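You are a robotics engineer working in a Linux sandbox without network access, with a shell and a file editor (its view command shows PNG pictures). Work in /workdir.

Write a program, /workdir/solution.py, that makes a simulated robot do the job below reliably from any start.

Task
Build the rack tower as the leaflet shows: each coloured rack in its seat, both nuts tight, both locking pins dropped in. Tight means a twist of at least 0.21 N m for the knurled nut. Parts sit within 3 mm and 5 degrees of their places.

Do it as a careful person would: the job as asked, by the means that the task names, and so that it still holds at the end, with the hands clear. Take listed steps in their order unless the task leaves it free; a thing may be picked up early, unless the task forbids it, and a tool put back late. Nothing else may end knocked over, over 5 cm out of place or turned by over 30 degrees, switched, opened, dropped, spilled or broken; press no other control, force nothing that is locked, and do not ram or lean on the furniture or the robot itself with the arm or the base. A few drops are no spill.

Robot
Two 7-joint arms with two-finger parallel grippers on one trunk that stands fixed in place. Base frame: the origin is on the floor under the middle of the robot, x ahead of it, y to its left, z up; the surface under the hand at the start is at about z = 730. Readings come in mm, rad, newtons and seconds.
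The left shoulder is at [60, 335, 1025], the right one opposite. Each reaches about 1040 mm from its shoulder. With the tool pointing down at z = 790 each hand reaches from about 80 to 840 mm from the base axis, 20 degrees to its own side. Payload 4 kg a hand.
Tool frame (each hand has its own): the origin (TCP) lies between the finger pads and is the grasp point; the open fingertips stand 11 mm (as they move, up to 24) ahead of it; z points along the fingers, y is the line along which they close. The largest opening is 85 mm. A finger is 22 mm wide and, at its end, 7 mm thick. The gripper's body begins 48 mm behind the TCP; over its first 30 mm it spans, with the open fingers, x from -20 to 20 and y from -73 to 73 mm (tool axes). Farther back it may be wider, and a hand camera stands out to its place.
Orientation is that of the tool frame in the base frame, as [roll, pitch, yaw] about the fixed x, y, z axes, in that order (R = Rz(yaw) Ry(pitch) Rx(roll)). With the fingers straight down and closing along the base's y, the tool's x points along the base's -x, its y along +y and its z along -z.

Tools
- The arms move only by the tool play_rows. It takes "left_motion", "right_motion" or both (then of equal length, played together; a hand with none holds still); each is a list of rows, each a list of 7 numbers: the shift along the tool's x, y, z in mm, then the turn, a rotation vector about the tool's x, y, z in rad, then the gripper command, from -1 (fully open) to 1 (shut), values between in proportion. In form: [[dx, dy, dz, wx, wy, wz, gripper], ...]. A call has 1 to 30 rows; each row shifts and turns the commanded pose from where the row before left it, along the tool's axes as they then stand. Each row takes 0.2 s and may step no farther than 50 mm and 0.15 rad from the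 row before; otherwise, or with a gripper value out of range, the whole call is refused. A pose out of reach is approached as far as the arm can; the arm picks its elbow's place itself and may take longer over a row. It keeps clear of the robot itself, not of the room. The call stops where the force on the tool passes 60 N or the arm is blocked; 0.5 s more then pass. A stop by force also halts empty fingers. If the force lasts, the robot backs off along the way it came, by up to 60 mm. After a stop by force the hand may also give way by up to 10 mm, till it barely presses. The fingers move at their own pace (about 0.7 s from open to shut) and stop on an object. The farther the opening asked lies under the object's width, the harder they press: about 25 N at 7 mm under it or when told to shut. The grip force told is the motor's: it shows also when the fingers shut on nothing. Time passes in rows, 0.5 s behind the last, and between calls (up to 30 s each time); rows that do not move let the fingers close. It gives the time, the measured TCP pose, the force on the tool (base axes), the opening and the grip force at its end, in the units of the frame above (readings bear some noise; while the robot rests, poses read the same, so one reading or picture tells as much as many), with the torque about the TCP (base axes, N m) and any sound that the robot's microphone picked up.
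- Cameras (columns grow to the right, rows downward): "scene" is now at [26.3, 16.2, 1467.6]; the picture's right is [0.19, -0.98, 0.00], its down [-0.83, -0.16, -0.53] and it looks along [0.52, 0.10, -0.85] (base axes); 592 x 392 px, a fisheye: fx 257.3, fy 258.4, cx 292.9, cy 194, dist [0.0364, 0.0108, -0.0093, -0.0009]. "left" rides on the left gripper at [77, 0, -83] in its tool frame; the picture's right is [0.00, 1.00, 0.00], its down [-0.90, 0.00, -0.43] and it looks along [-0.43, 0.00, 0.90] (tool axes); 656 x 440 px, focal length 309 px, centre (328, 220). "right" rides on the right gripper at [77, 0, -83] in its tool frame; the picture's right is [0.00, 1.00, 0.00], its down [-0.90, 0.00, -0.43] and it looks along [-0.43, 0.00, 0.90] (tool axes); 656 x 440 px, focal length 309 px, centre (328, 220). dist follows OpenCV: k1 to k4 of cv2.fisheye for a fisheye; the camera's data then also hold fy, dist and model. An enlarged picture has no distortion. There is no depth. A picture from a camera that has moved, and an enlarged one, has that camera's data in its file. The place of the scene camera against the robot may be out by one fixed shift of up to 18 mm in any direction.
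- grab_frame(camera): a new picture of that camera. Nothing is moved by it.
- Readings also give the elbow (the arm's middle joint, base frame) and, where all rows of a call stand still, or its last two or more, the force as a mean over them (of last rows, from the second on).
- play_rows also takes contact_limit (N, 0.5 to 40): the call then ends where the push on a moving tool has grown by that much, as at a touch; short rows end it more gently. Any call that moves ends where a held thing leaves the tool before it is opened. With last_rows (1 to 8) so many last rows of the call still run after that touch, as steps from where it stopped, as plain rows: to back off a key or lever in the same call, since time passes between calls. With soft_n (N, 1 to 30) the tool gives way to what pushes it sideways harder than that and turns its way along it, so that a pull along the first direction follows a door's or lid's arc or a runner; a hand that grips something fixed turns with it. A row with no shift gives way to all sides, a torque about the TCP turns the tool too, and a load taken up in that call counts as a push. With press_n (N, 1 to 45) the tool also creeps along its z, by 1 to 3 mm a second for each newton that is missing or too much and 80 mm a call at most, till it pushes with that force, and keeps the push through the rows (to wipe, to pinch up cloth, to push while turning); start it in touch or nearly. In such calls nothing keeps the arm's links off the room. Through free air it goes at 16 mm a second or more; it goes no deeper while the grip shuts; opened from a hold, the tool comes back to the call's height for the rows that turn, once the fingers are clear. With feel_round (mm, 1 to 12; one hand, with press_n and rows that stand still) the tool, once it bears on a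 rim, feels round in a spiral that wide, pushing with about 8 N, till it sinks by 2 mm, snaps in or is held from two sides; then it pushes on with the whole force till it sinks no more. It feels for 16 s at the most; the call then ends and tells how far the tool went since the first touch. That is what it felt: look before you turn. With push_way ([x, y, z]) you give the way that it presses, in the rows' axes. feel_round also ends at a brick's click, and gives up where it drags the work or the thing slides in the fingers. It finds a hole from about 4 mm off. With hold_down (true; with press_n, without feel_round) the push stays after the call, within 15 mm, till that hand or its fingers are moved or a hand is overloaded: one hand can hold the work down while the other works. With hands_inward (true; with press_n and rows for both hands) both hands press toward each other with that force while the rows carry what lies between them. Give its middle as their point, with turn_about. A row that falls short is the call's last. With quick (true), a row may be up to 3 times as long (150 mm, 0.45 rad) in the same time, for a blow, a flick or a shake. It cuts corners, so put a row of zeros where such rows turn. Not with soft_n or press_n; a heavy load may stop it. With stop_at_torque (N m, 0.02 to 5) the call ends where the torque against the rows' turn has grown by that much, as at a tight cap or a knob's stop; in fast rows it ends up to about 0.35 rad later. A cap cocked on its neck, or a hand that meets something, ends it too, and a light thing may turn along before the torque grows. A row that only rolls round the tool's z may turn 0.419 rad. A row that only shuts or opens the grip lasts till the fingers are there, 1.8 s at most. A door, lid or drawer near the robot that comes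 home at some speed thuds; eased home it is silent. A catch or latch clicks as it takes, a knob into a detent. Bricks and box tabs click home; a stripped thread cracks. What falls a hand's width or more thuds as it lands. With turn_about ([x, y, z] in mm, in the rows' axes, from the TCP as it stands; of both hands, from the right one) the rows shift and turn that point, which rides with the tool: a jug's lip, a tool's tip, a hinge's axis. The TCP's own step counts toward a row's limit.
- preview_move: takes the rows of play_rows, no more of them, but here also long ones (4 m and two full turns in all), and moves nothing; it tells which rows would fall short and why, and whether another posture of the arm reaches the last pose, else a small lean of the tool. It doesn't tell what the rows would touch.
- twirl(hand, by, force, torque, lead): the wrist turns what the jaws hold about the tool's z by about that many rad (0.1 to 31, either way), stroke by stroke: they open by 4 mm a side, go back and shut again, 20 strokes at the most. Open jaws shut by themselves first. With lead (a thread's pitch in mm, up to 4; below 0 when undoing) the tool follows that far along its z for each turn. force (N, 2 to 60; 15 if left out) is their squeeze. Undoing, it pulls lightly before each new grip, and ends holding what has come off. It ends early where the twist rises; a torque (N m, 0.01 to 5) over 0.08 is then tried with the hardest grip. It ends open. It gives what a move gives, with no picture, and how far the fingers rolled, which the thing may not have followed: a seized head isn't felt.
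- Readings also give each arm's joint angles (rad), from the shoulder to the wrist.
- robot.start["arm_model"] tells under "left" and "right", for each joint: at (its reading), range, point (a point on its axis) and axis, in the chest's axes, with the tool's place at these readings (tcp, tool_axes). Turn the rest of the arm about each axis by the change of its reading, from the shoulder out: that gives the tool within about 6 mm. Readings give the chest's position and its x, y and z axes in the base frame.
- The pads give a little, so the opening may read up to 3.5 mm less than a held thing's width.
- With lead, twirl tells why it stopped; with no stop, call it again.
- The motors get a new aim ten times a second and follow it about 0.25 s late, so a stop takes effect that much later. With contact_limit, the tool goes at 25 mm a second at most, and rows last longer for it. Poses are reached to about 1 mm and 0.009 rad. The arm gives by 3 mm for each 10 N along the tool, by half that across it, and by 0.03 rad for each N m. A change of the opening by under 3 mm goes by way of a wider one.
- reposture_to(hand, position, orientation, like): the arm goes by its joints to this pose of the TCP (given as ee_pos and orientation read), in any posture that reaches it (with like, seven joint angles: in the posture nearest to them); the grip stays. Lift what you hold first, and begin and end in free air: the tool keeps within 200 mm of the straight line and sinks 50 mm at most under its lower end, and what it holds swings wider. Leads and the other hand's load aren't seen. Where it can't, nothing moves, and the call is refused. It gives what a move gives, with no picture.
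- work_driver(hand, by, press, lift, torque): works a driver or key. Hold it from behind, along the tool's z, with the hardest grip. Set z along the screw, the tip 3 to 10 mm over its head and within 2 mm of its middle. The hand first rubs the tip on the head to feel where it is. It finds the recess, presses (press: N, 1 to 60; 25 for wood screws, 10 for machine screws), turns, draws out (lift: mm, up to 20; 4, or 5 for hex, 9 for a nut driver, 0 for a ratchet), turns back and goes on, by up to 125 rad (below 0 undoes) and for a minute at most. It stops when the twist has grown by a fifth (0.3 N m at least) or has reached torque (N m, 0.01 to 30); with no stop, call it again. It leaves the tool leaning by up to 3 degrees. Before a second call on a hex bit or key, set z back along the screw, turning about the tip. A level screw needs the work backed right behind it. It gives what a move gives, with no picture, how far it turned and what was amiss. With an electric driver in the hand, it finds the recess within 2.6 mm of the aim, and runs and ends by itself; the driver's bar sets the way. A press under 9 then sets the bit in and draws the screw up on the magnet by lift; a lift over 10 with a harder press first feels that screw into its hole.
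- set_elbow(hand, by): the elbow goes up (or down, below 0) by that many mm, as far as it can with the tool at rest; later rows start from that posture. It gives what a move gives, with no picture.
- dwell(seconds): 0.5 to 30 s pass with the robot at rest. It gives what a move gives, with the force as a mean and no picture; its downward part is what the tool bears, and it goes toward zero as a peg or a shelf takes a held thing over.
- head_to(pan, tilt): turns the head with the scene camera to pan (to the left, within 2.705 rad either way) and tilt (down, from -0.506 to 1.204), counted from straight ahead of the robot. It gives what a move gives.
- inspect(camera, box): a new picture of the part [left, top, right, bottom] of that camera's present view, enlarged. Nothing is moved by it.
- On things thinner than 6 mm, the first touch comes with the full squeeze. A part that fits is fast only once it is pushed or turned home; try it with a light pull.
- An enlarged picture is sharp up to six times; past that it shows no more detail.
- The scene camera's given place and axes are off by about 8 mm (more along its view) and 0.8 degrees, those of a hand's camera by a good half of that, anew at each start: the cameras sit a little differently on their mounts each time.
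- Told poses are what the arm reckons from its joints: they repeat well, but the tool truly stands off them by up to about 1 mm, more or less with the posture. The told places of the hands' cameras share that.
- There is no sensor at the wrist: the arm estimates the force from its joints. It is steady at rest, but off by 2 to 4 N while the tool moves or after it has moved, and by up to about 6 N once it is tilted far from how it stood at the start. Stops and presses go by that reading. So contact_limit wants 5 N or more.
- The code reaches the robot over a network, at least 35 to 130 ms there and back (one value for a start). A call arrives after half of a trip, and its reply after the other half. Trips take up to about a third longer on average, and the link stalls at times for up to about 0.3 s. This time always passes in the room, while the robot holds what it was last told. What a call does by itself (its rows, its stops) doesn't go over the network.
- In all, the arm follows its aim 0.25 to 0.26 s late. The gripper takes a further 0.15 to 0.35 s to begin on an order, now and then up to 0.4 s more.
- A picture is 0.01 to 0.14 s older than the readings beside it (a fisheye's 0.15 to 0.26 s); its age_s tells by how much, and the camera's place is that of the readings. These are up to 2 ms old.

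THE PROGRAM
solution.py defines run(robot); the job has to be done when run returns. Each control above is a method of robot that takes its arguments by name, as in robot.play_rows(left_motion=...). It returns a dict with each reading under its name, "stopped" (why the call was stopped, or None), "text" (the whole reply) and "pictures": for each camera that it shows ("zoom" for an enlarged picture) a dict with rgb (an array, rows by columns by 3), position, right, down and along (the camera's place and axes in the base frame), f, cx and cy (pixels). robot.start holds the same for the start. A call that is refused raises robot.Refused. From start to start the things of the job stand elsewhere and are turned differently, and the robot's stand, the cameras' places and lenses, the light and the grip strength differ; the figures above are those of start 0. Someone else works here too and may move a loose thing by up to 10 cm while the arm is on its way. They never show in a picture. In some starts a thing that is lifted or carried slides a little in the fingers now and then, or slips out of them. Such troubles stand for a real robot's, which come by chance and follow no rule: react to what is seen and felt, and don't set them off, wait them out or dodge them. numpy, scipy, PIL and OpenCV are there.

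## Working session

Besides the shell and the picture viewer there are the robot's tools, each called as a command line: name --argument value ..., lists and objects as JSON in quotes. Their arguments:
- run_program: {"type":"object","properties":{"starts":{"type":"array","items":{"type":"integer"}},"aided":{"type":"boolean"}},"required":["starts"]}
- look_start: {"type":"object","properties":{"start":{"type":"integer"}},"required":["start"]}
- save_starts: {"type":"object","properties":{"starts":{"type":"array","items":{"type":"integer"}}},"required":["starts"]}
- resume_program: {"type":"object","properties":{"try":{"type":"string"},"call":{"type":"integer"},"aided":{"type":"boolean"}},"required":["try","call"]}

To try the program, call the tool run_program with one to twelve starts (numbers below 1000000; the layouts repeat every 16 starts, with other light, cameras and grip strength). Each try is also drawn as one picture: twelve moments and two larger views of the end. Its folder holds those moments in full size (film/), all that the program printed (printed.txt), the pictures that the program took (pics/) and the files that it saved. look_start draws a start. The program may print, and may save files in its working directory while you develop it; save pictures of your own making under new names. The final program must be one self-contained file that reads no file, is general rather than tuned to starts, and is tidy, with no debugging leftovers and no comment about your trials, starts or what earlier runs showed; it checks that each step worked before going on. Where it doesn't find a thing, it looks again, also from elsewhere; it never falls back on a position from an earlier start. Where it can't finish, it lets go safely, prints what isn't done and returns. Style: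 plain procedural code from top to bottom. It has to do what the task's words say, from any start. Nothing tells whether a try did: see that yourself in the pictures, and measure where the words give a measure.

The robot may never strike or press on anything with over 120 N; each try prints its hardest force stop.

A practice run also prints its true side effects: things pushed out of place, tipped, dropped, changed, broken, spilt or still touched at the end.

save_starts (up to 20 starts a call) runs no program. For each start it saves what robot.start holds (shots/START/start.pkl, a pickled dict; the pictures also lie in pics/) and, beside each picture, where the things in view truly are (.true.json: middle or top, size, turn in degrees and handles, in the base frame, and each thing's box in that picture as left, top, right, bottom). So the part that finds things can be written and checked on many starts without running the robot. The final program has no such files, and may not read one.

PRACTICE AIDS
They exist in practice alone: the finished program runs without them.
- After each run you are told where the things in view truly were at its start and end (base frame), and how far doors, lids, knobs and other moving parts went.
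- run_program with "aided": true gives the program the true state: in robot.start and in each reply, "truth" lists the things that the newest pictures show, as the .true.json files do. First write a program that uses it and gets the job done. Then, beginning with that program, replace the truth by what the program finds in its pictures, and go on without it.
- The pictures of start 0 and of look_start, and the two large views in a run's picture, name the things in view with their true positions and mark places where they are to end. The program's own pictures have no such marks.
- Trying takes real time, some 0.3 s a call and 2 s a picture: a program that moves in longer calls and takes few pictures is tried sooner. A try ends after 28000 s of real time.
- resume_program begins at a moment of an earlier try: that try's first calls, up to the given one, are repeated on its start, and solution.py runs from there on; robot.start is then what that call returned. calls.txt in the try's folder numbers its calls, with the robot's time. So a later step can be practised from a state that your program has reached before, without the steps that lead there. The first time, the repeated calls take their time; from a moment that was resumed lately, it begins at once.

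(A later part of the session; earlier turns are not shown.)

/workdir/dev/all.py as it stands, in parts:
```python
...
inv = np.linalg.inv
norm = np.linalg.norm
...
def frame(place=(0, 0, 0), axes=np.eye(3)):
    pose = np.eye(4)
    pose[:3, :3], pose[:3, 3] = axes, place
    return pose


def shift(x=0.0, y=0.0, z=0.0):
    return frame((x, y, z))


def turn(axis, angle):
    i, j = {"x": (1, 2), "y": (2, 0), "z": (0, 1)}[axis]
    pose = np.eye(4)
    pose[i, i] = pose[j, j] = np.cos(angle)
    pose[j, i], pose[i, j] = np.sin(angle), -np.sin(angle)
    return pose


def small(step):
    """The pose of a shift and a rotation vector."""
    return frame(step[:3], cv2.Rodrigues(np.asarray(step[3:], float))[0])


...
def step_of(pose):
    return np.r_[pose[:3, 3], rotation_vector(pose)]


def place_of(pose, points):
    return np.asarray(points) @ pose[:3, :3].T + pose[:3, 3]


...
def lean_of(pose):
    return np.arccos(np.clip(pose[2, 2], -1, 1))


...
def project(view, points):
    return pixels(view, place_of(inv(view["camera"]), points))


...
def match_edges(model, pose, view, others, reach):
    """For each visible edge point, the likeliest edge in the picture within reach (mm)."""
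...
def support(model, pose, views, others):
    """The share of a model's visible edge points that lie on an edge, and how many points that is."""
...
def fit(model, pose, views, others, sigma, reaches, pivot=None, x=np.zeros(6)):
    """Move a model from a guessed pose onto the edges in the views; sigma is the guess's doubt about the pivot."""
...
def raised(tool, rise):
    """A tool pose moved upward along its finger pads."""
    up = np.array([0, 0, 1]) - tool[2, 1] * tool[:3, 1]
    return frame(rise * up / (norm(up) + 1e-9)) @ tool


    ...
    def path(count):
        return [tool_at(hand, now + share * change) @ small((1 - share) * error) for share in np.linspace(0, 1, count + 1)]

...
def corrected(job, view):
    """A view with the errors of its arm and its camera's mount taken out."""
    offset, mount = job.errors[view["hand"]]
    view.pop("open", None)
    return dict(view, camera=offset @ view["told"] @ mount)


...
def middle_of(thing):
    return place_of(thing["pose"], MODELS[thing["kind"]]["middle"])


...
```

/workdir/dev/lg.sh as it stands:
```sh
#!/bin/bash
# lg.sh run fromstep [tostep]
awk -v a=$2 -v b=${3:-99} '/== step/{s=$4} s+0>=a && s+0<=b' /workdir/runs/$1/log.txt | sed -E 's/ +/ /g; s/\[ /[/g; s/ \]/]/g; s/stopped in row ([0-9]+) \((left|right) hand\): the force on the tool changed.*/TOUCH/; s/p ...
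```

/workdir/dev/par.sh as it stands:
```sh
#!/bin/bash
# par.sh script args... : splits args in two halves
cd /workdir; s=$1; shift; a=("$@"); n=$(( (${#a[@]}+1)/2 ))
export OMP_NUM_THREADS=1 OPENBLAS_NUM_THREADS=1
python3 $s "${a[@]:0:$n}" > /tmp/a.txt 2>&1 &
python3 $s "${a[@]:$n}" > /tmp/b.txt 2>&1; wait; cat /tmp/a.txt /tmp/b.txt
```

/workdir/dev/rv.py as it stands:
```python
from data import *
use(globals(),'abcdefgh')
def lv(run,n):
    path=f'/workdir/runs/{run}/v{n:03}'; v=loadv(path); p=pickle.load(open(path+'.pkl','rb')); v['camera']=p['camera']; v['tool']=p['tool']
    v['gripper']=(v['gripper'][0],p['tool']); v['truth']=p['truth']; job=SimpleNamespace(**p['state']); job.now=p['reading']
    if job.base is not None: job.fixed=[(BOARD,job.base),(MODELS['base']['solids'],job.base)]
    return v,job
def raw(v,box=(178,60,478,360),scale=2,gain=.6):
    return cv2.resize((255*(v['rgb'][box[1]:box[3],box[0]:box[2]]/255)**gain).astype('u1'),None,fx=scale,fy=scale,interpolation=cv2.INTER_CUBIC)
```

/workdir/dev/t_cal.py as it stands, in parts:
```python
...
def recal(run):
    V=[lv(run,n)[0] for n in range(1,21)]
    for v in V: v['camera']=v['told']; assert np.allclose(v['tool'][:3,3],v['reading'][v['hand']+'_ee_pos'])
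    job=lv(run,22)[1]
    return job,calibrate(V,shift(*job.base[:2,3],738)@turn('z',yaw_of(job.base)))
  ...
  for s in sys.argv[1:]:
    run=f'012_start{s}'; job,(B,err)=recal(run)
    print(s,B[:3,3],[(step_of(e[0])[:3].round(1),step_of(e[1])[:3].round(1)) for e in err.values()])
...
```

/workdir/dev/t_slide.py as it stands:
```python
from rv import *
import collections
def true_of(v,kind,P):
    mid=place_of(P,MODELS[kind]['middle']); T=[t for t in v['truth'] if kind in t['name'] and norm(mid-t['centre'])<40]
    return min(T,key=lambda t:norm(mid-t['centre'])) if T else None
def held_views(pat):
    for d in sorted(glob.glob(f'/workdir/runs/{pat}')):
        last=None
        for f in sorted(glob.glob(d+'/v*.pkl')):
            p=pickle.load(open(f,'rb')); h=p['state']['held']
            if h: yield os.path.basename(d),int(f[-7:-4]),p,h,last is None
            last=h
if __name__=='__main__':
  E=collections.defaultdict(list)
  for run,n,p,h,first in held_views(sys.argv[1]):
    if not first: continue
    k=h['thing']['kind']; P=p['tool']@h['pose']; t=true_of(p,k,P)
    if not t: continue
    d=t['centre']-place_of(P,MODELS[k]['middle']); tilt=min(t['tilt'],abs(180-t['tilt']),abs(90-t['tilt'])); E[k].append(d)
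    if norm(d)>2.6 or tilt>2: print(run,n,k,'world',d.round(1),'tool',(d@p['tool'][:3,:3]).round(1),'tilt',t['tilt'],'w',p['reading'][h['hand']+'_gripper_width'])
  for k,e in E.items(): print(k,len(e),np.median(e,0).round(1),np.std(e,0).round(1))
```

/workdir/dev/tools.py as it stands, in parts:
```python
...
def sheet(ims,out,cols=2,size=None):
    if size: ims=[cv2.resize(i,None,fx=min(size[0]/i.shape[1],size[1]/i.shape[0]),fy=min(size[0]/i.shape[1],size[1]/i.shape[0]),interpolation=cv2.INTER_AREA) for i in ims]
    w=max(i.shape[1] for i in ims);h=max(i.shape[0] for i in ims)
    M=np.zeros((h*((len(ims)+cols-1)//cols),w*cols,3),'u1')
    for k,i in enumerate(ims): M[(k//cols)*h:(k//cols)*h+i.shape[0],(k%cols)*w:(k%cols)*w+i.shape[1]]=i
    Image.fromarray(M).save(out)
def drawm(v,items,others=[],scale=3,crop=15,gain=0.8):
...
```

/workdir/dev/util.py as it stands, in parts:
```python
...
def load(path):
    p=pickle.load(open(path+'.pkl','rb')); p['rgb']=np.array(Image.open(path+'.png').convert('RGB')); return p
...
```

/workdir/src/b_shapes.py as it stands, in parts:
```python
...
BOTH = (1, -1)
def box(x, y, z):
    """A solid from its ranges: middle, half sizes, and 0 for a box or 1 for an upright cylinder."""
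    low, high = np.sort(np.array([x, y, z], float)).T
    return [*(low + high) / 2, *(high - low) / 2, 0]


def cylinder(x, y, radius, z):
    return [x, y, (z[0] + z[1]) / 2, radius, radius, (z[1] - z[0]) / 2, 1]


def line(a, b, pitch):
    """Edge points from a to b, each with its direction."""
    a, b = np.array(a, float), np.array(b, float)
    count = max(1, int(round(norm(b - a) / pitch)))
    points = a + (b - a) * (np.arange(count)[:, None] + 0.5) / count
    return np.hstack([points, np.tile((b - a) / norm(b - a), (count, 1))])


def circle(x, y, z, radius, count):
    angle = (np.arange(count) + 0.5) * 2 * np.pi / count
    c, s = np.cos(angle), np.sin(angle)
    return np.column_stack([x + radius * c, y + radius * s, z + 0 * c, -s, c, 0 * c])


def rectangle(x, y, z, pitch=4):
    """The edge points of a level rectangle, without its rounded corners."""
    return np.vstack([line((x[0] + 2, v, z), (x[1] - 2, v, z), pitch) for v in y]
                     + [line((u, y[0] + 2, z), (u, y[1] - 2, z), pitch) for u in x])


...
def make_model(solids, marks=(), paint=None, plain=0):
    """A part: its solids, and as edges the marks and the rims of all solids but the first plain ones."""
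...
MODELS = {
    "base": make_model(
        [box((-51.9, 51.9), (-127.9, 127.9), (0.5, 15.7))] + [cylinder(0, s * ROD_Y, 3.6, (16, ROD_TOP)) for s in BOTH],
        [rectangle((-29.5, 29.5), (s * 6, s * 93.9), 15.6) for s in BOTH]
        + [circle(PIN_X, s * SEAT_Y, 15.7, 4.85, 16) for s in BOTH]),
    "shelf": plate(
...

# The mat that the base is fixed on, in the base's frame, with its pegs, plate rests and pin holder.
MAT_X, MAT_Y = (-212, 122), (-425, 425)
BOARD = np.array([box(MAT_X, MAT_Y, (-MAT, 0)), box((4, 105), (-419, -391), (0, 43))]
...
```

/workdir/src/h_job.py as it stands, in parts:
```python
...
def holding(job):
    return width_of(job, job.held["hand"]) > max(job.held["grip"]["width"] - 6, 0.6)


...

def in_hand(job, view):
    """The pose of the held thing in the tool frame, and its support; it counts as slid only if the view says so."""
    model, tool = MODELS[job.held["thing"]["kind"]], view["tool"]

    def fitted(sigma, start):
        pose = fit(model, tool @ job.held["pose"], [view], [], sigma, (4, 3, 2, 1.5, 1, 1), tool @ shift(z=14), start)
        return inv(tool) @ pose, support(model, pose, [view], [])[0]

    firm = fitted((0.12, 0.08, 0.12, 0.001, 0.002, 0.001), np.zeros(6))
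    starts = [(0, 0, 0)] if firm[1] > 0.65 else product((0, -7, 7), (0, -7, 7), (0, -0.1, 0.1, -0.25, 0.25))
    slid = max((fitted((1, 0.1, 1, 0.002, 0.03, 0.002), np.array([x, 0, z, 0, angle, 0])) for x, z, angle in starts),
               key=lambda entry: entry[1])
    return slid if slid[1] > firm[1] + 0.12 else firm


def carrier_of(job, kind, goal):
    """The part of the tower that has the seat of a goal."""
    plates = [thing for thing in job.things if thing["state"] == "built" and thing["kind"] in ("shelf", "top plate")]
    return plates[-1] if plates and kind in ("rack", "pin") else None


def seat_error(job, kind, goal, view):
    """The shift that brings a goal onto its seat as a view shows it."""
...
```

```bash
cd /workdir; python3 - <<'E'
p='/workdir/src/b_shapes.py'; s=open(p).read()
s=s.replace('''
# The mat that the base''','''
# From close by, a rack in the fingers shows its end and the last row of tubes.
END_TUBES = [(9 * i - 18, s * 31.5) for i in range(5) for s in BOTH]
HELD_MODELS = dict(MODELS, rack=make_model(
    [box((-26, 26), (-40.9, 40.9), (0, 23)), box((-21, 21), (-27, 27), (23, 43.5))]
    + [cylinder(x, y, 4, (23, 43.6)) for x, y in END_TUBES],
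    [circle(x, y, z, 3.9, 10) for x, y in END_TUBES for z in (24, 37.2, 43.6)]
    + [line((a * 26, b * 40.9, 2), (a * 26, b * 40.9, 22), 2) for a in BOTH for b in BOTH]
    + [rectangle((-26, 26), (-40.9, 40.9), z, pitch) for z, pitch in ((0, 2), (23, 4))], "bright", plain=12))

# The mat that the base''')
open(p,'w').write(s)
p='/workdir/src/h_job.py'; s=open(p).read()
old=s[s.index('def in_hand('):s.index('def carrier_of(')]
new='''def in_hand(job, view):
    """The pose of the held thing in the tool frame, and its support. A slide has to show, the more so the odder it is."""
    model, tool = HELD_MODELS[job.held["thing"]["kind"]], view["tool"]
    up = raised(tool, 1)[:3, 3] - tool[:3, 3]
    pads = frame(place_of(tool, (0, 0, 14)), np.column_stack([np.cross(tool[:3, 1], up), tool[:3, 1], up]))

    def fitted(across, down, tilt, sigma):
        start = pads @ small((across, 0, -down, 0, tilt, 0)) @ inv(pads) @ tool @ job.held["pose"]
        pose = fit(model, start, [view], [], sigma, (3, 2, 1.5, 1, 1), pads)
        x, _, z, _, angle, _ = step_of(inv(pads) @ pose @ inv(tool @ job.held["pose"]) @ pads)
        share = support(model, pose, [view], [])[0]
        return share - 0.035 * abs(x) - 0.006 * abs(z) - 0.03 * max(z, 0) - 0.7 * abs(angle), inv(tool) @ pose, share

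    firm = fitted(0, 0, 0, (0.15, 0.08, 0.15, 0.001, 0.002, 0.001))
    starts = list(product((0,), (0, 3.5, 7, 10, 14, 19), (0, -0.06, 0.06)))
    if firm[2] < 0.5:
        starts += product((-5, 0, 5), (0, 7), (-0.4, -0.25, -0.12, 0, 0.12, 0.25, 0.4))
    slid = max((fitted(*start, (0.4, 0.1, 0.8, 0.002, 0.012, 0.002)) for start in starts), key=lambda entry: entry[0])
    return (slid if slid[0] > firm[0] + 0.04 else firm)[1:]


'''
s=s.replace(old,new); open(p,'w').write(s)
E
cat > dev/t_ih5.py <<'E'
from t_cal import *
rng=np.random.default_rng(0)
for s in sys.argv[1:]:
    run=f'012_start{s}'; f=f'/workdir/dev/cal/r{s}.pkl'
    if not os.path.exists(f): pickle.dump(recal(run)[1],open(f,'wb'))
    B,err=pickle.load(open(f,'rb'))
    for _,n,p,h,first in held_views(run):
        if not first: continue
        v,job=lv(run,n); old=job.errors; job.errors=err; hand=v['hand']; tool=err[hand][0]@inv(old[hand][0])@v['tool']; v=corrected(job,v); v['tool']=tool; v['gripper']=(v['gripper'][0],tool)
        k=h['thing']['kind']; M=MODELS[k]; H0=job.held['pose']
        if h['grip']['cost']>=2 or not holding(job): continue
        def d(H): return np.r_[place_of(tool@H,M['middle'])-place_of(tool@H0,M['middle']),np.degrees(step_of(H@inv(H0))[4])]
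        t0=time.process_time(); H,sh=in_hand(job,v); dt=time.process_time()-t0; t=true_of(v,k,tool@H)
        e=t['centre']-place_of(tool@H,M['middle']) if t else np.zeros(3)
        job.held['pose']=inv(tool)@shift(z=6.5)@tool@shift(z=14)@turn('y',rng.normal()*.03)@shift(z=-14)@H; H2,sh2=in_hand(job,v); e2=d(H2)-d(H)
        print(k.replace(' ',''),s,n,'moved',d(H).round(1),f'{sh:.2f} {dt:.1f}s err',e.round(1),t and t['tilt'],'| sim',e2.round(1),f'{sh2:.2f}','BAD' if norm(e[:2])>1.8 or abs(e[2])>2.5 else '','SIMBAD' if norm(e2[:2])>1 or abs(e2[2])>2 or abs(e2[3])>2 else '')
E
time dev/par.sh dev/t_ih5.py 0 1 3 5 9 10 11 14 > /tmp/o.txt; wc -l /tmp/o.txt; grep -E 'BAD|nut|pin' /tmp/o.txt | sed -E 's/ +/ /g' | sort
```

```text
106 /tmp/o.txt
nut 0 108 moved [ 0.5 0.1 0.4 -0. ] 0.53 0.1s err [0. 0. 0.] None | sim [ 0. -0. 0.3 -0.5] 0.57 
nut 10 78 moved [ 0.3 -1.1 0.2 0.2] 0.61 0.1s err [0. 0. 0.] None | sim [ 0.1 -0.6 -0.6 0.4] 0.63 
nut 10 81 moved [ 0.4 0.5 1.2 -0. ] 0.47 0.3s err [0. 0. 0.] None | sim [-0. -0.1 0.1 -1.2] 0.47 
nut 5 114 moved [ 0.2 -0.2 1.6 -0.2] 0.50 0.3s err [0. 0. 0.] None | sim [ 0.1 -0.1 -0.2 -2. ] 0.50 SIMBAD
nut 5 99 moved [ 0. 0.2 -0.1 0. ] 0.67 0.1s err [0. 0. 0.] None | sim [0. 0.2 0.1 0.9] 0.67 
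pin 10 88 moved [-4.5 2.9 -1. -2.9] 0.79 0.5s err [ 3.7 -0.7 0.2] 1 | sim [ 0.6 -0.1 0.2 0.4] 0.78 BAD 
pin 5 121 moved [-0.9 0.3 -3.1 -0.4] 0.75 0.2s err [ 1.3 -0.7 2.2] 0 | sim [-0.3 -0.2 4.5 -1. ] 0.76 SIMBAD
pin 5 125 moved [-0.3 -0.1 0.1 -0. ] 0.81 0.2s err [-0.2 -0.2 0.3] 0 | sim [-0.8 -0. 1.2 -0.6] 0.84 
rack 0 101 moved [-0.1 0.4 0.2 0.1] 0.79 0.4s err [ 0.9 -2.1 0.3] 0 | sim [-0.1 -0.5 2.1 -0.9] 0.82 BAD SIMBAD
rack 1 48 moved [-0.1 0. 0.2 0.2] 0.62 0.4s err [ 0.3 -1.9 0.2] 0 | sim [-0.2 -1. 1.2 -0.3] 0.72 BAD 
rack 10 35 moved [-0.1 0.2 0.2 0.1] 0.81 0.4s err [0.7 2.1 0.4] 0 | sim [-0. 0.6 0.9 -0.2] 0.87 BAD 
rack 10 69 moved [ 0.1 -0.1 0.1 0.1] 0.79 0.4s err [0.5 0.7 0.9] 0 | sim [ 0.1 0.5 2.2 -0.2] 0.83 SIMBAD
rack 11 52 moved [-0.1 -0.7 0. 0.1] 0.75 0.4s err [1. 0.9 0.4] 0 | sim [-0.2 -0.5 2.8 -1.1] 0.82 SIMBAD
rack 3 31 moved [-0.2 -0.1 2.1 0.7] 0.76 1.2s err [-0.6 -0.4 0.5] 0 | sim [-0. -0.8 2.5 -2.2] 0.76 SIMBAD
rack 3 35 moved [-0. 0.2 -0.3 2.6] 0.73 0.4s err [-0. -2. 1.7] 1 | sim [-0. -1.7 4.1 -3.1] 0.81 BAD SIMBAD
rack 3 39 moved [-0.1 0.3 -0.7 2.7] 0.74 0.4s err [-0.8 -2. 2. ] 1 | sim [-0.1 -1.1 2.7 -2.1] 0.78 BAD SIMBAD
rack 3 46 moved [0.2 0.1 0.2 0.1] 0.87 0.4s err [ 0.1 0.8 -0.4] 0 | sim [ 0.2 1. 2.3 -1.4] 0.92 SIMBAD
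rack 3 63 moved [-0. 0.1 0. 0. ] 0.84 0.4s err [-0.5 -0.4 -2.6] 0 | sim [ 0. -0.3 6.4 -1.1] 0.84 BAD SIMBAD
rack 5 50 moved [ 0.1 0.2 1.3 -0. ] 0.88 0.4s err [ 0.4 1.3 -1. ] 1 | sim [ 0. 0.8 2.3 -1.9] 0.88 SIMBAD
rack 5 86 moved [-0.1 -0.5 0.1 0.1] 0.81 0.4s err [-0.7 -0.6 1.1] 0 | sim [-0.1 0.4 2.7 -0.8] 0.82 SIMBAD
rack 9 31 moved [ 0.1 -0.6 0.5 0.3] 0.87 0.3s err [-0.4 1.9 0.6] 0 | sim [0.1 0.2 0.3 0.4] 0.88 BAD 
rack 9 56 moved [ 0.1 -0.5 -0.1 2.5] 0.78 0.4s err [-0.4 2. 2.2] 0 | sim [ 0.1 0.6 2.4 -2.5] 0.82 BAD SIMBAD
shelf 1 54 moved [-0.3 0. 0.1 -0. ] 0.64 0.4s err [0.7 0.1 1.2] 0 | sim [ 0.1 -0. 1.1 -3.6] 0.66 SIMBAD
shelf 10 38 moved [ 0.3 0.1 -0. 0.1] 0.47 1.1s err [-1.3 -0.5 1. ] 0 | sim [-0.1 -0.1 6.4 0.8] 0.48 SIMBAD
shelf 3 50 moved [-0.7 -0. 0.2 -0. ] 0.52 0.4s err [-0.5 0.1 1.2] 0 | sim [ 0.4 -0.1 2.6 -0.1] 0.67 SIMBAD
spacer 0 22 moved [-0.1 -0. -0.1 0. ] 0.60 0.1s err [ 0.5 -0.2 0.2] 0 | sim [ 0.7 0.8 -3.3 -1.6] 0.68 SIMBAD
spacer 0 32 moved [-0.4 -0.2 -3.1 -1.2] 0.71 0.3s err [ 0.1 -1.1 2.9] 0 | sim [ 0. 0.1 -0.3 -0.3] 0.71 BAD 
spacer 0 41 moved [0. 0.2 0. 0. ] 0.59 0.1s err [-0.1 -0.5 0.4] 1 | sim [-0.4 1. -3.1 -1.2] 0.71 SIMBAD
spacer 0 66 moved [-0.3 -0.4 -0. -0.1] 0.72 0.1s err [ 0.8 -0.3 -0.4] 0 | sim [ 0.4 0.2 2.4 -1.5] 0.74 SIMBAD
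spacer 0 91 moved [ 0. 0.4 0.1 -0. ] 0.70 0.1s err [ 0.3 -0.6 0.9] 0 | sim [ 0.1 -0.4 2.9 -1.7] 0.74 SIMBAD
spacer 1 22 moved [ 0.2 0.3 0.1 -0. ] 0.60 0.1s err [-0.1 0.5 -0.2] 0 | sim [-0.3 -0.3 2.1 0.4] 0.65 SIMBAD
spacer 1 58 moved [ 0. -0.4 -2.3 -0.8] 0.71 0.1s err [ 0.6 -0.3 2.6] 0 | sim [ 0. -0.1 -0.1 -0.1] 0.71 BAD 
spacer 1 61 moved [-0. -0. 0. 0.] 0.59 0.1s err [-0.3 0.2 0.3] 0 | sim [ 0.5 0.5 2.5 -1.2] 0.61 SIMBAD
spacer 10 22 moved [0.5 0.4 0.2 0. ] 0.55 0.1s err [0.9 0.5 0.5] 0 | sim [-0.9 -1.1 5.4 2.4] 0.66 SIMBAD
spacer 10 25 moved [-0.2 0.1 -4.7 -0.1] 0.71 0.3s err [-0.7 0.4 4.1] 0 | sim [-0.2 0.2 1.1 -0.2] 0.71 BAD 
spacer 10 41 moved [-2.2 2.1 -2.3 0.6] 0.67 0.3s err [ 1.1 -1.6 2.2] 0 | sim [ 0. -0.1 0.1 -0.3] 0.67 BAD 
spacer 14 25 moved [ 1.2 -1.3 -7. 3.8] 0.68 0.3s err [ 0.3 -0.2 8. ] 1 | sim [ 0.1 -0.1 -0.7 -0.1] 0.68 BAD 
spacer 3 22 moved [-0.2 -0.1 -0. -0.1] 0.63 0.1s err [-1.8 0.7 1.2] 0 | sim [ 0.6 -0.1 -1.9 -1.3] 0.69 BAD 
spacer 3 72 moved [-0.9 -0.3 -0.9 1.8] 0.66 0.3s err [0.1 1.1 4.5] 1 | sim [0.3 0.1 1.4 0.1] 0.65 BAD 
spacer 5 22 moved [ 0.2 0.2 0.1 -0. ] 0.50 0.1s err [ 0.6 -0.1 0. ] 0 | sim [-1. -1. 5.4 1.9] 0.61 SIMBAD
spacer 5 33 moved [ 1.1 1. 1.4 -1. ] 0.68 0.3s err [ 0.5 -0.2 -0.7] 1 | sim [-0.5 -0.6 2.8 1.7] 0.71 SIMBAD
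spacer 5 37 moved [ 0.1 0.1 0.1 -0. ] 0.64 0.1s err [-0.1 -0.7 1.2] 1 | sim [-0.6 0.1 2.5 0.8] 0.66 SIMBAD
spacer 5 58 moved [-0.4 -0.4 0.1 -0. ] 0.71 0.1s err [ 0.2 -0. -0.2] 0 | sim [ 0.4 -0. 2.4 -0.6] 0.71 SIMBAD
spacer 5 63 moved [ 0.2 -0.4 0.2 0. ] 0.70 0.1s err [-0.2 1.3 1. ] 0 | sim [-0.2 0.3 2.9 -0.3] 0.71 SIMBAD
spacer 9 25 moved [-0.1 -0.1 0.1 -0.1] 0.59 0.1s err [0.5 1. 0.9] 0 | sim [0.1 0.8 3.5 0.9] 0.65 SIMBAD
real	1m36.399s
user	2m53.805s
sys	0m1.555s
```

```bash
cd /workdir/dev; cat > t_pin.py <<'E'
from t_slide import *
ims=[]
for s,n in ((10,88),(5,121),(5,125)):
    v,job=lv(f'012_start{s}',n); P=v['tool']@job.held['pose']; uv=project(v,place_of(P,[(0,0,0)]))[0].astype(int)
    ims.append(raw(v,(uv[0]-25,uv[1]-20,uv[0]+25,uv[1]+70),8,.8))
v,job=lv('012_start10',162); 
for t in job.things:
    if t['kind']=='pin': print(t['state'],t['pose'])
T=[t for t in job.things if t['kind']=='pin' and lean_of(t['pose'])>1][0]
best=min(range(89,163),key=lambda n:norm(pickle.load(open(f'/workdir/runs/012_start10/v{n:03}.pkl','rb'))['position']-middle_of(T)))
v,_=lv('012_start10',best); uv=project(v,place_of(T['pose'],[(0,0,0),(0,0,178)])); print(best,uv)
lo=np.maximum(uv.min(0)-25,0).astype(int); hi=(uv.max(0)+25).astype(int); ims.append(raw(v,(lo[0],lo[1],hi[0],hi[1]),4,.8))
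sheet(ims,'/workdir/view/a.png',4,size=(420,720))
E
python3 t_pin.py; W=200 ./lg.sh 012_start10 18 | grep -v travel | head -40
```

```text
built [[  1.      0.001  -0.    581.707]
 [ -0.001   1.     -0.     80.348]
 [  0.      0.      1.    745.598]
 [  0.      0.      0.      1.   ]]
loose [[  -0.      -0.966    0.259  717.501]
 [  -0.       0.259    0.966 -295.348]
 [  -1.       0.      -0.     739.354]
 [   0.       0.       0.       1.   ]]
123 [[495.913 260.995]
 [361.46  225.46 ]]
1070 == step 18 call 455 ('pin', 'pin', (-38, 50, 8))
1070 take pin [704 -374 742] right cost 0.2 lean [0 -24 0] seat
1074 v83 track pin [704 -374 742] [-0.1 -0.4 0 0.2 0 0.2] sup 0.61 true[-60 1 1] tilt 1
1074 #460 c12 F [-2.2 0.3 2.9] w 34.6 
1080 took True w 16.1
1080 #464 play_rows {} F [-0.5 1.5 4.2] w 0.0 stopped in row 9 (right hand): the held thing left the tool; the commanded pose is now the measured one
1097 STOCK 3 views 4s {'pin': 1}
1097 take pin [645 -375 742] right cost 0.2 lean [0 -24 0] seat
1105 v87 track pin [645 -375 742] [0 -1.8 0 -0.2 0 -0.5] sup 0.53 true[0 2 0] tilt 1
1105 #481 c12 F [-0.9 0.3 -0.2] w 35.3 
1112 took True w 16.1
1117 v88 in_hand [-1 -0.1 0 0.6 -0.6 0.3] sup 0.69 0.5s true[0 1 0] tilt 1
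1117 seat [0.26 -0.62 0]
1121 v89 in_hand [0 0.1 0 0 -0.1 0] sup 0.73 0.0s true[0 0 0] tilt 0
1121 seat [0.17 -0.59 0]
1122 #493 c10 F [-0.8 1.2 7.1] w 15.7 
1129 left 0.3 off [-0.6 2 0.3 0.3 0 0]
1133 v90 track pin [582 80 746] [-0.4 0.3 0 0 0 0] sup 0.50 true[0 1 0] tilt 0
1133 == step 19 call 497 ('pin', 'pin', (-38, -50, 8))
1186 STOCK 12 views 10s {'pin': 1}
1251 STOCK 12 views 10s {}
1311 STOCK 12 views 2s {}
1368 STOCK 12 views 2s {}
1424 STOCK 12 views 2s {}
1480 STOCK 12 views 2s {}
1480 END cpu 146 calls 809 views 162
```

View /workdir/view/a.png

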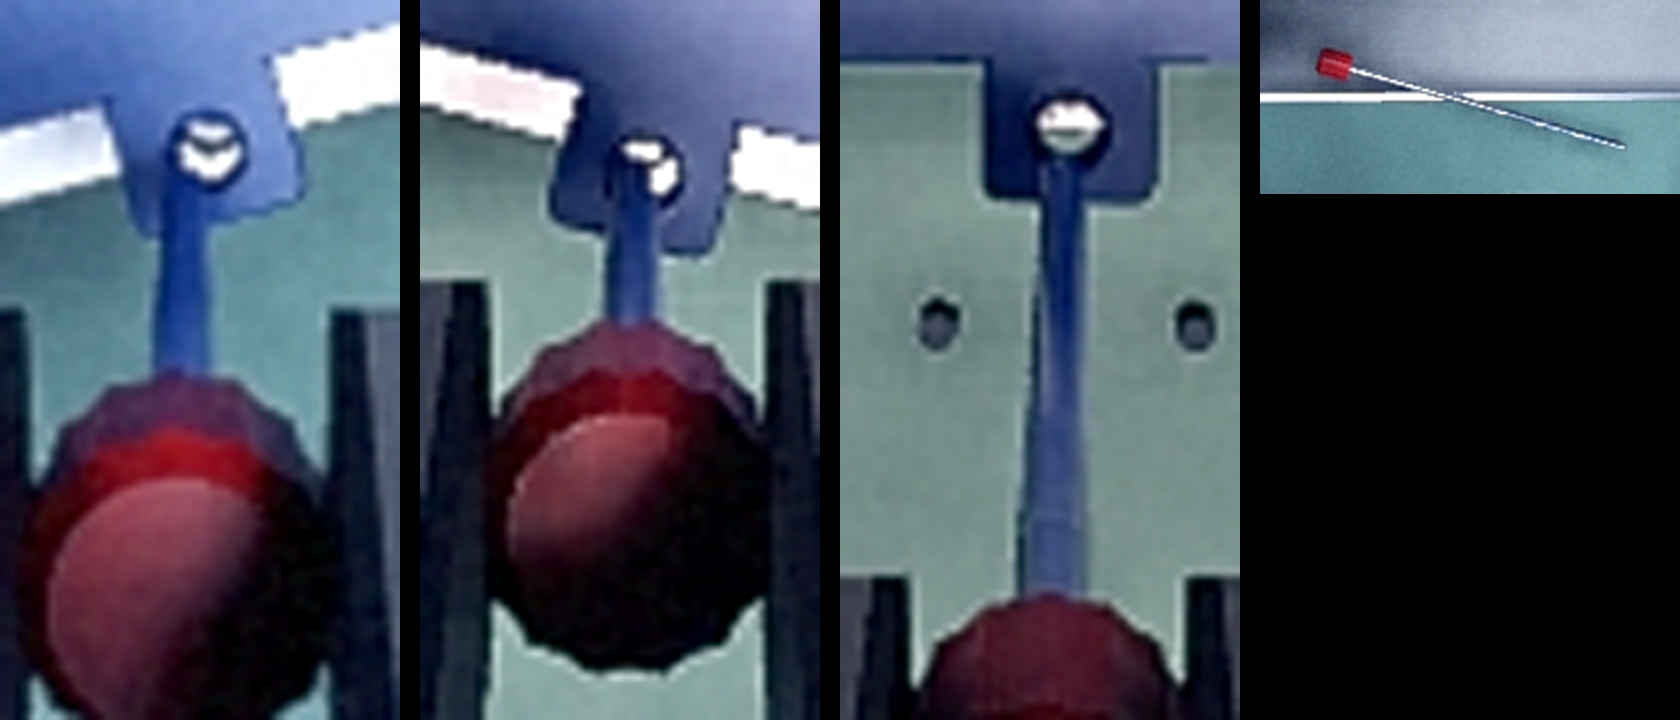

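```bash
cd /workdir; cat > dev/hv.py <<'E'
from t_cal import *
def held(kind,starts=(0,1,5,9,10,11,14),only_first=True):
    for s in starts:
        run=f'012_start{s}'; B,err=pickle.load(open(f'/workdir/dev/cal/r{s}.pkl','rb'))
        for _,n,p,h,first in held_views(run):
            if (only_first and not first) or h['thing']['kind']!=kind or h['grip']['cost']>=2: continue
            v,job=lv(run,n); old=job.errors; job.errors=err; hand=v['hand']; tool=err[hand][0]@inv(old[hand][0])@v['tool']; v=corrected(job,v); v['tool']=tool; v['gripper']=(v['gripper'][0],tool)
            if not holding(job): continue
            P=tool@job.held['pose']; t=true_of(v,kind,P)
            yield s,n,v,job,P,t
E
cat > dev/t_dim2.py <<'E'
from hv import *
def tune(V,make,K,sig):
    def res(**k):
        M=make(**k); r=[]
        for v,P in V:
            Q=fit(M,P,[v],[],sig,(2,1.2,1)); m=match_edges(M,Q,v,[],1.2)
            r.append((np.minimum(np.abs(m['offset']/m['scale']),.8)*m['weight']).sum()/m['weight'].sum())
        return np.mean(r)
    best=res(**K); print(len(V),best)
    for it in range(2):
        for k in K:
            for d in (.15,-.15):
                while True:
                    K2=dict(K,**{k:round(K[k]+d,2)}); r=res(**K2)
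                    if r<best-.0005: K,best=K2,r
                    else: break
        print(K,best)
def truez(kind,P,t): return shift(z=(t['centre']-place_of(P,MODELS[kind]['middle']))[2])@P
if sys.argv[1]=='spacer':
    V=[(v,truez('spacer',P,t)) for s,n,v,job,P,t in held('spacer') if t]
    tune(V,lambda r,c:make_model([cylinder(0,0,r,(c,42-c))],paint='dark'),dict(r=10,c=0),(1,1,.05,.003,.003,.003))
    V=[(v,P) for s,n,v,job,P,t in held('nut')]
    tune(V,lambda r,c,t:make_model([cylinder(0,0,r,(c,t))],paint='dark'),dict(r=15,c=5,t=18),(1,1,.3,.003,.003,.003))
else:
    def HR(r,zc,top,X,Y,Z,zt):
        return make_model([box((-X,X),(-Y,Y),(0,Z)),box((-21,21),(-27,27),(23,43.5))]+[cylinder(x,y,r+.1,(23,top)) for x,y in END_TUBES],
         [circle(x,y,z,r,10) for x,y in END_TUBES for z in (zt,zc,top)]+[line((a*X,b*Y,2),(a*X,b*Y,22),2) for a in BOTH for b in BOTH]+[rectangle((-X,X),(-Y,Y),z,p) for z,p in ((0,2),(Z,4))],'bright',plain=12)
    V=[(v,truez('rack',P,t)) for s,n,v,job,P,t in held('rack') if t]
    tune(V,HR,dict(r=3.9,zc=37.2,top=43.6,X=26,Y=40.9,Z=23,zt=24),(1,1,.05,.003,.003,.003))
E
time dev/par.sh dev/t_dim2.py spacer rack
```

```text
36 0.18221925188500987
{'r': 10.15, 'c': 0} 0.17056271515367433
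{'r': 10.15, 'c': 0} 0.17056271515367433
5 0.13791201811157894
{'r': 15, 'c': 4.85, 't': 18} 0.1323659221322256
{'r': 15, 'c': 4.85, 't': 18} 0.1323659221322256
34 0.24662137461306224
{'r': 3.9, 'zc': 37.35, 'top': 43.9, 'X': 25.85, 'Y': 40.9, 'Z': 23, 'zt': 24.15} 0.2328887654408381
{'r': 3.9, 'zc': 37.5, 'top': 43.9, 'X': 25.7, 'Y': 40.9, 'Z': 23, 'zt': 24.15} 0.2286018263199881
real	0m18.025s
user	0m20.071s
sys	0m0.684s
```

```bash
cd /workdir; cat > dev/t_sp.py <<'E'
from hv import *
ims=[]
for s,n,v,job,P,t in held('spacer',(0,10,14,5)):
    if (s,n) in ((14,25),(10,25),(0,32),(10,22),(5,22),(10,41)):
        M=MODELS['spacer']; H,sh=in_hand(job,v)
        for Q in (fit(M,P,[v],[],(.15,.15,.15,.001,.001,.001),(3,2,1.5,1)),v['tool']@H):
            im=drawm(v,[(M,Q)],scale=4,crop=14,gain=.5); cv2.putText(im,f'{s}:{n} {support(M,Q,[v],[])[0]:.2f}',(4,16),0,.6,(255,255,0),2); ims.append(im)
sheet(ims,'/workdir/view/a.png',4,size=(400,400))
E
python3 dev/t_sp.py
```

```text
(no output)
```

View /workdir/view/a.png

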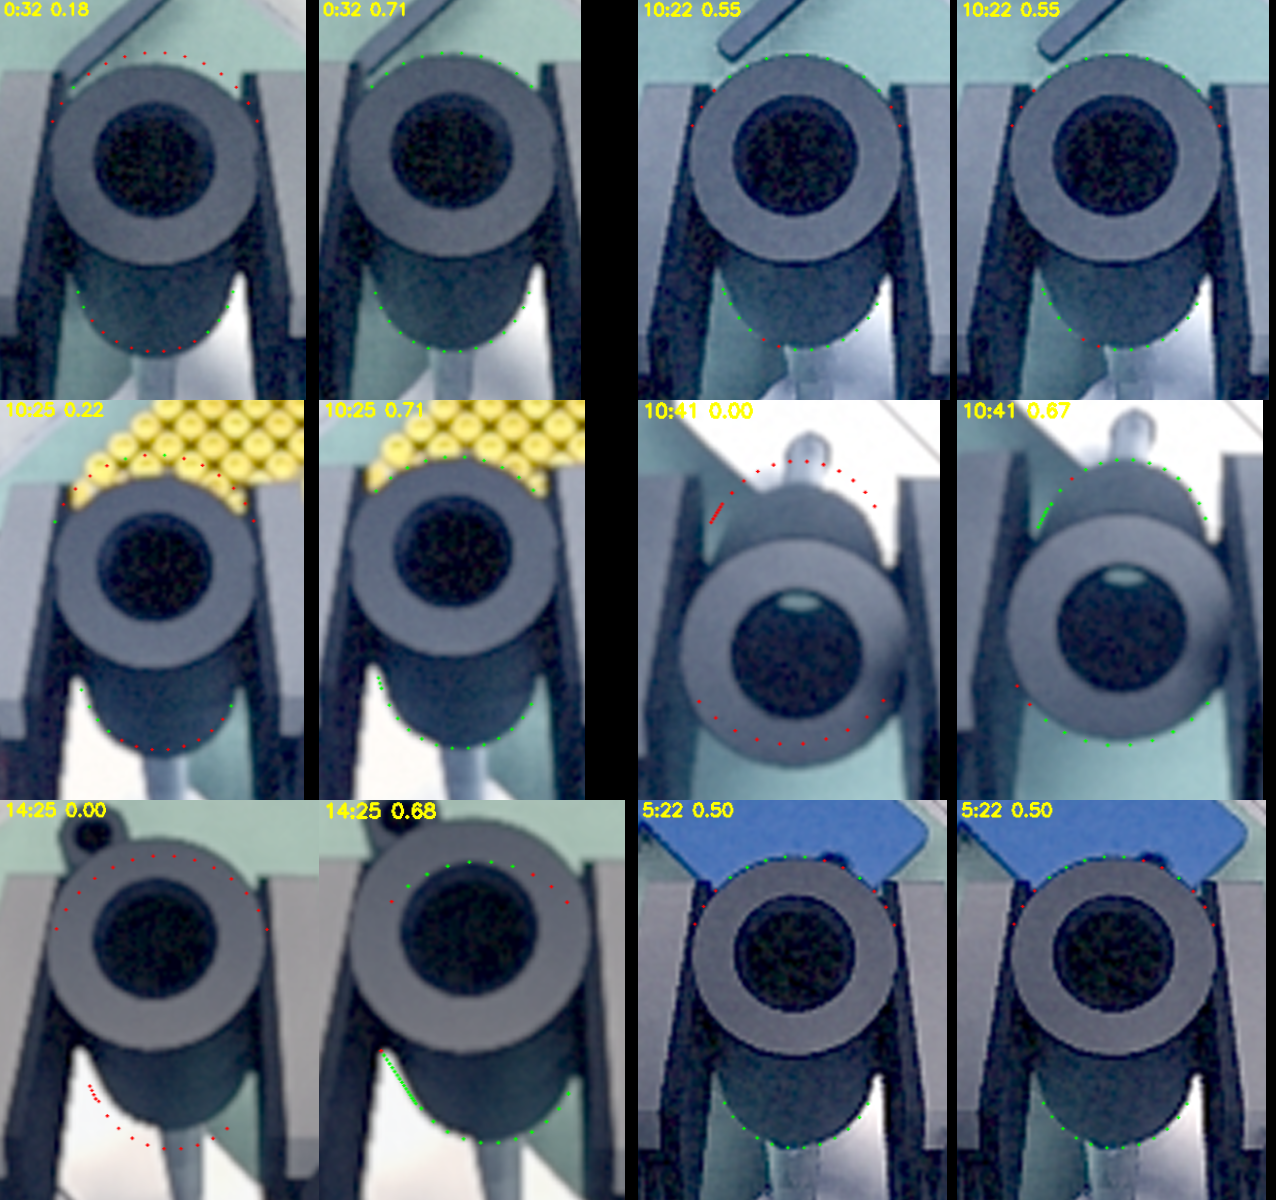

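```bash
cd /workdir; cat > dev/t_dim3.py <<'E'
from hv import *
exec(open('/workdir/dev/t_dim2.py').read().split("if sys.argv[1]")[0].split('\n',1)[1])
def SP(r,rr,b): return make_model([cylinder(0,0,r,(0,42))],[circle(0,0,z,q,n) for z in (0,42) for q,n in ((rr,32),(b,24))],plain=1)
def NT(r,rr,b,c): return make_model([cylinder(0,0,r,(c,18))],[circle(0,0,z,rr,32) for z in (c,18)]+[circle(0,0,18,b,16)],plain=1)
if sys.argv[1]=='spacer':
    V=[(v,truez('spacer',P,t)) for s,n,v,job,P,t in held('spacer') if t]
    V=[(v,fit(MODELS['spacer'],P,[v],[],(2,2,.05,.003,.003,.003),(4,3,2,1))) for v,P in V]
    tune(V,SP,dict(r=10,rr=10,b=5.6),(1,1,.05,.003,.003,.003))
else:
    V=[(v,P) for s,n,v,job,P,t in held('nut')]
    tune(V,NT,dict(r=14.9,rr=15,b=4.5,c=5),(1,1,.3,.003,.003,.003))
E
dev/par.sh dev/t_dim3.py spacer nut
```

```text
36 0.2095165451748126
{'r': 10, 'rr': 9.7, 'b': 5.6} 0.1210862216518645
{'r': 10.3, 'rr': 9.7, 'b': 5.6} 0.11539593767819396
5 0.3163913173645853
{'r': 14.9, 'rr': 14.55, 'b': 4.35, 'c': 4.85} 0.17748948332404435
{'r': 14.9, 'rr': 14.55, 'b': 4.35, 'c': 4.85} 0.17748948332404435
```

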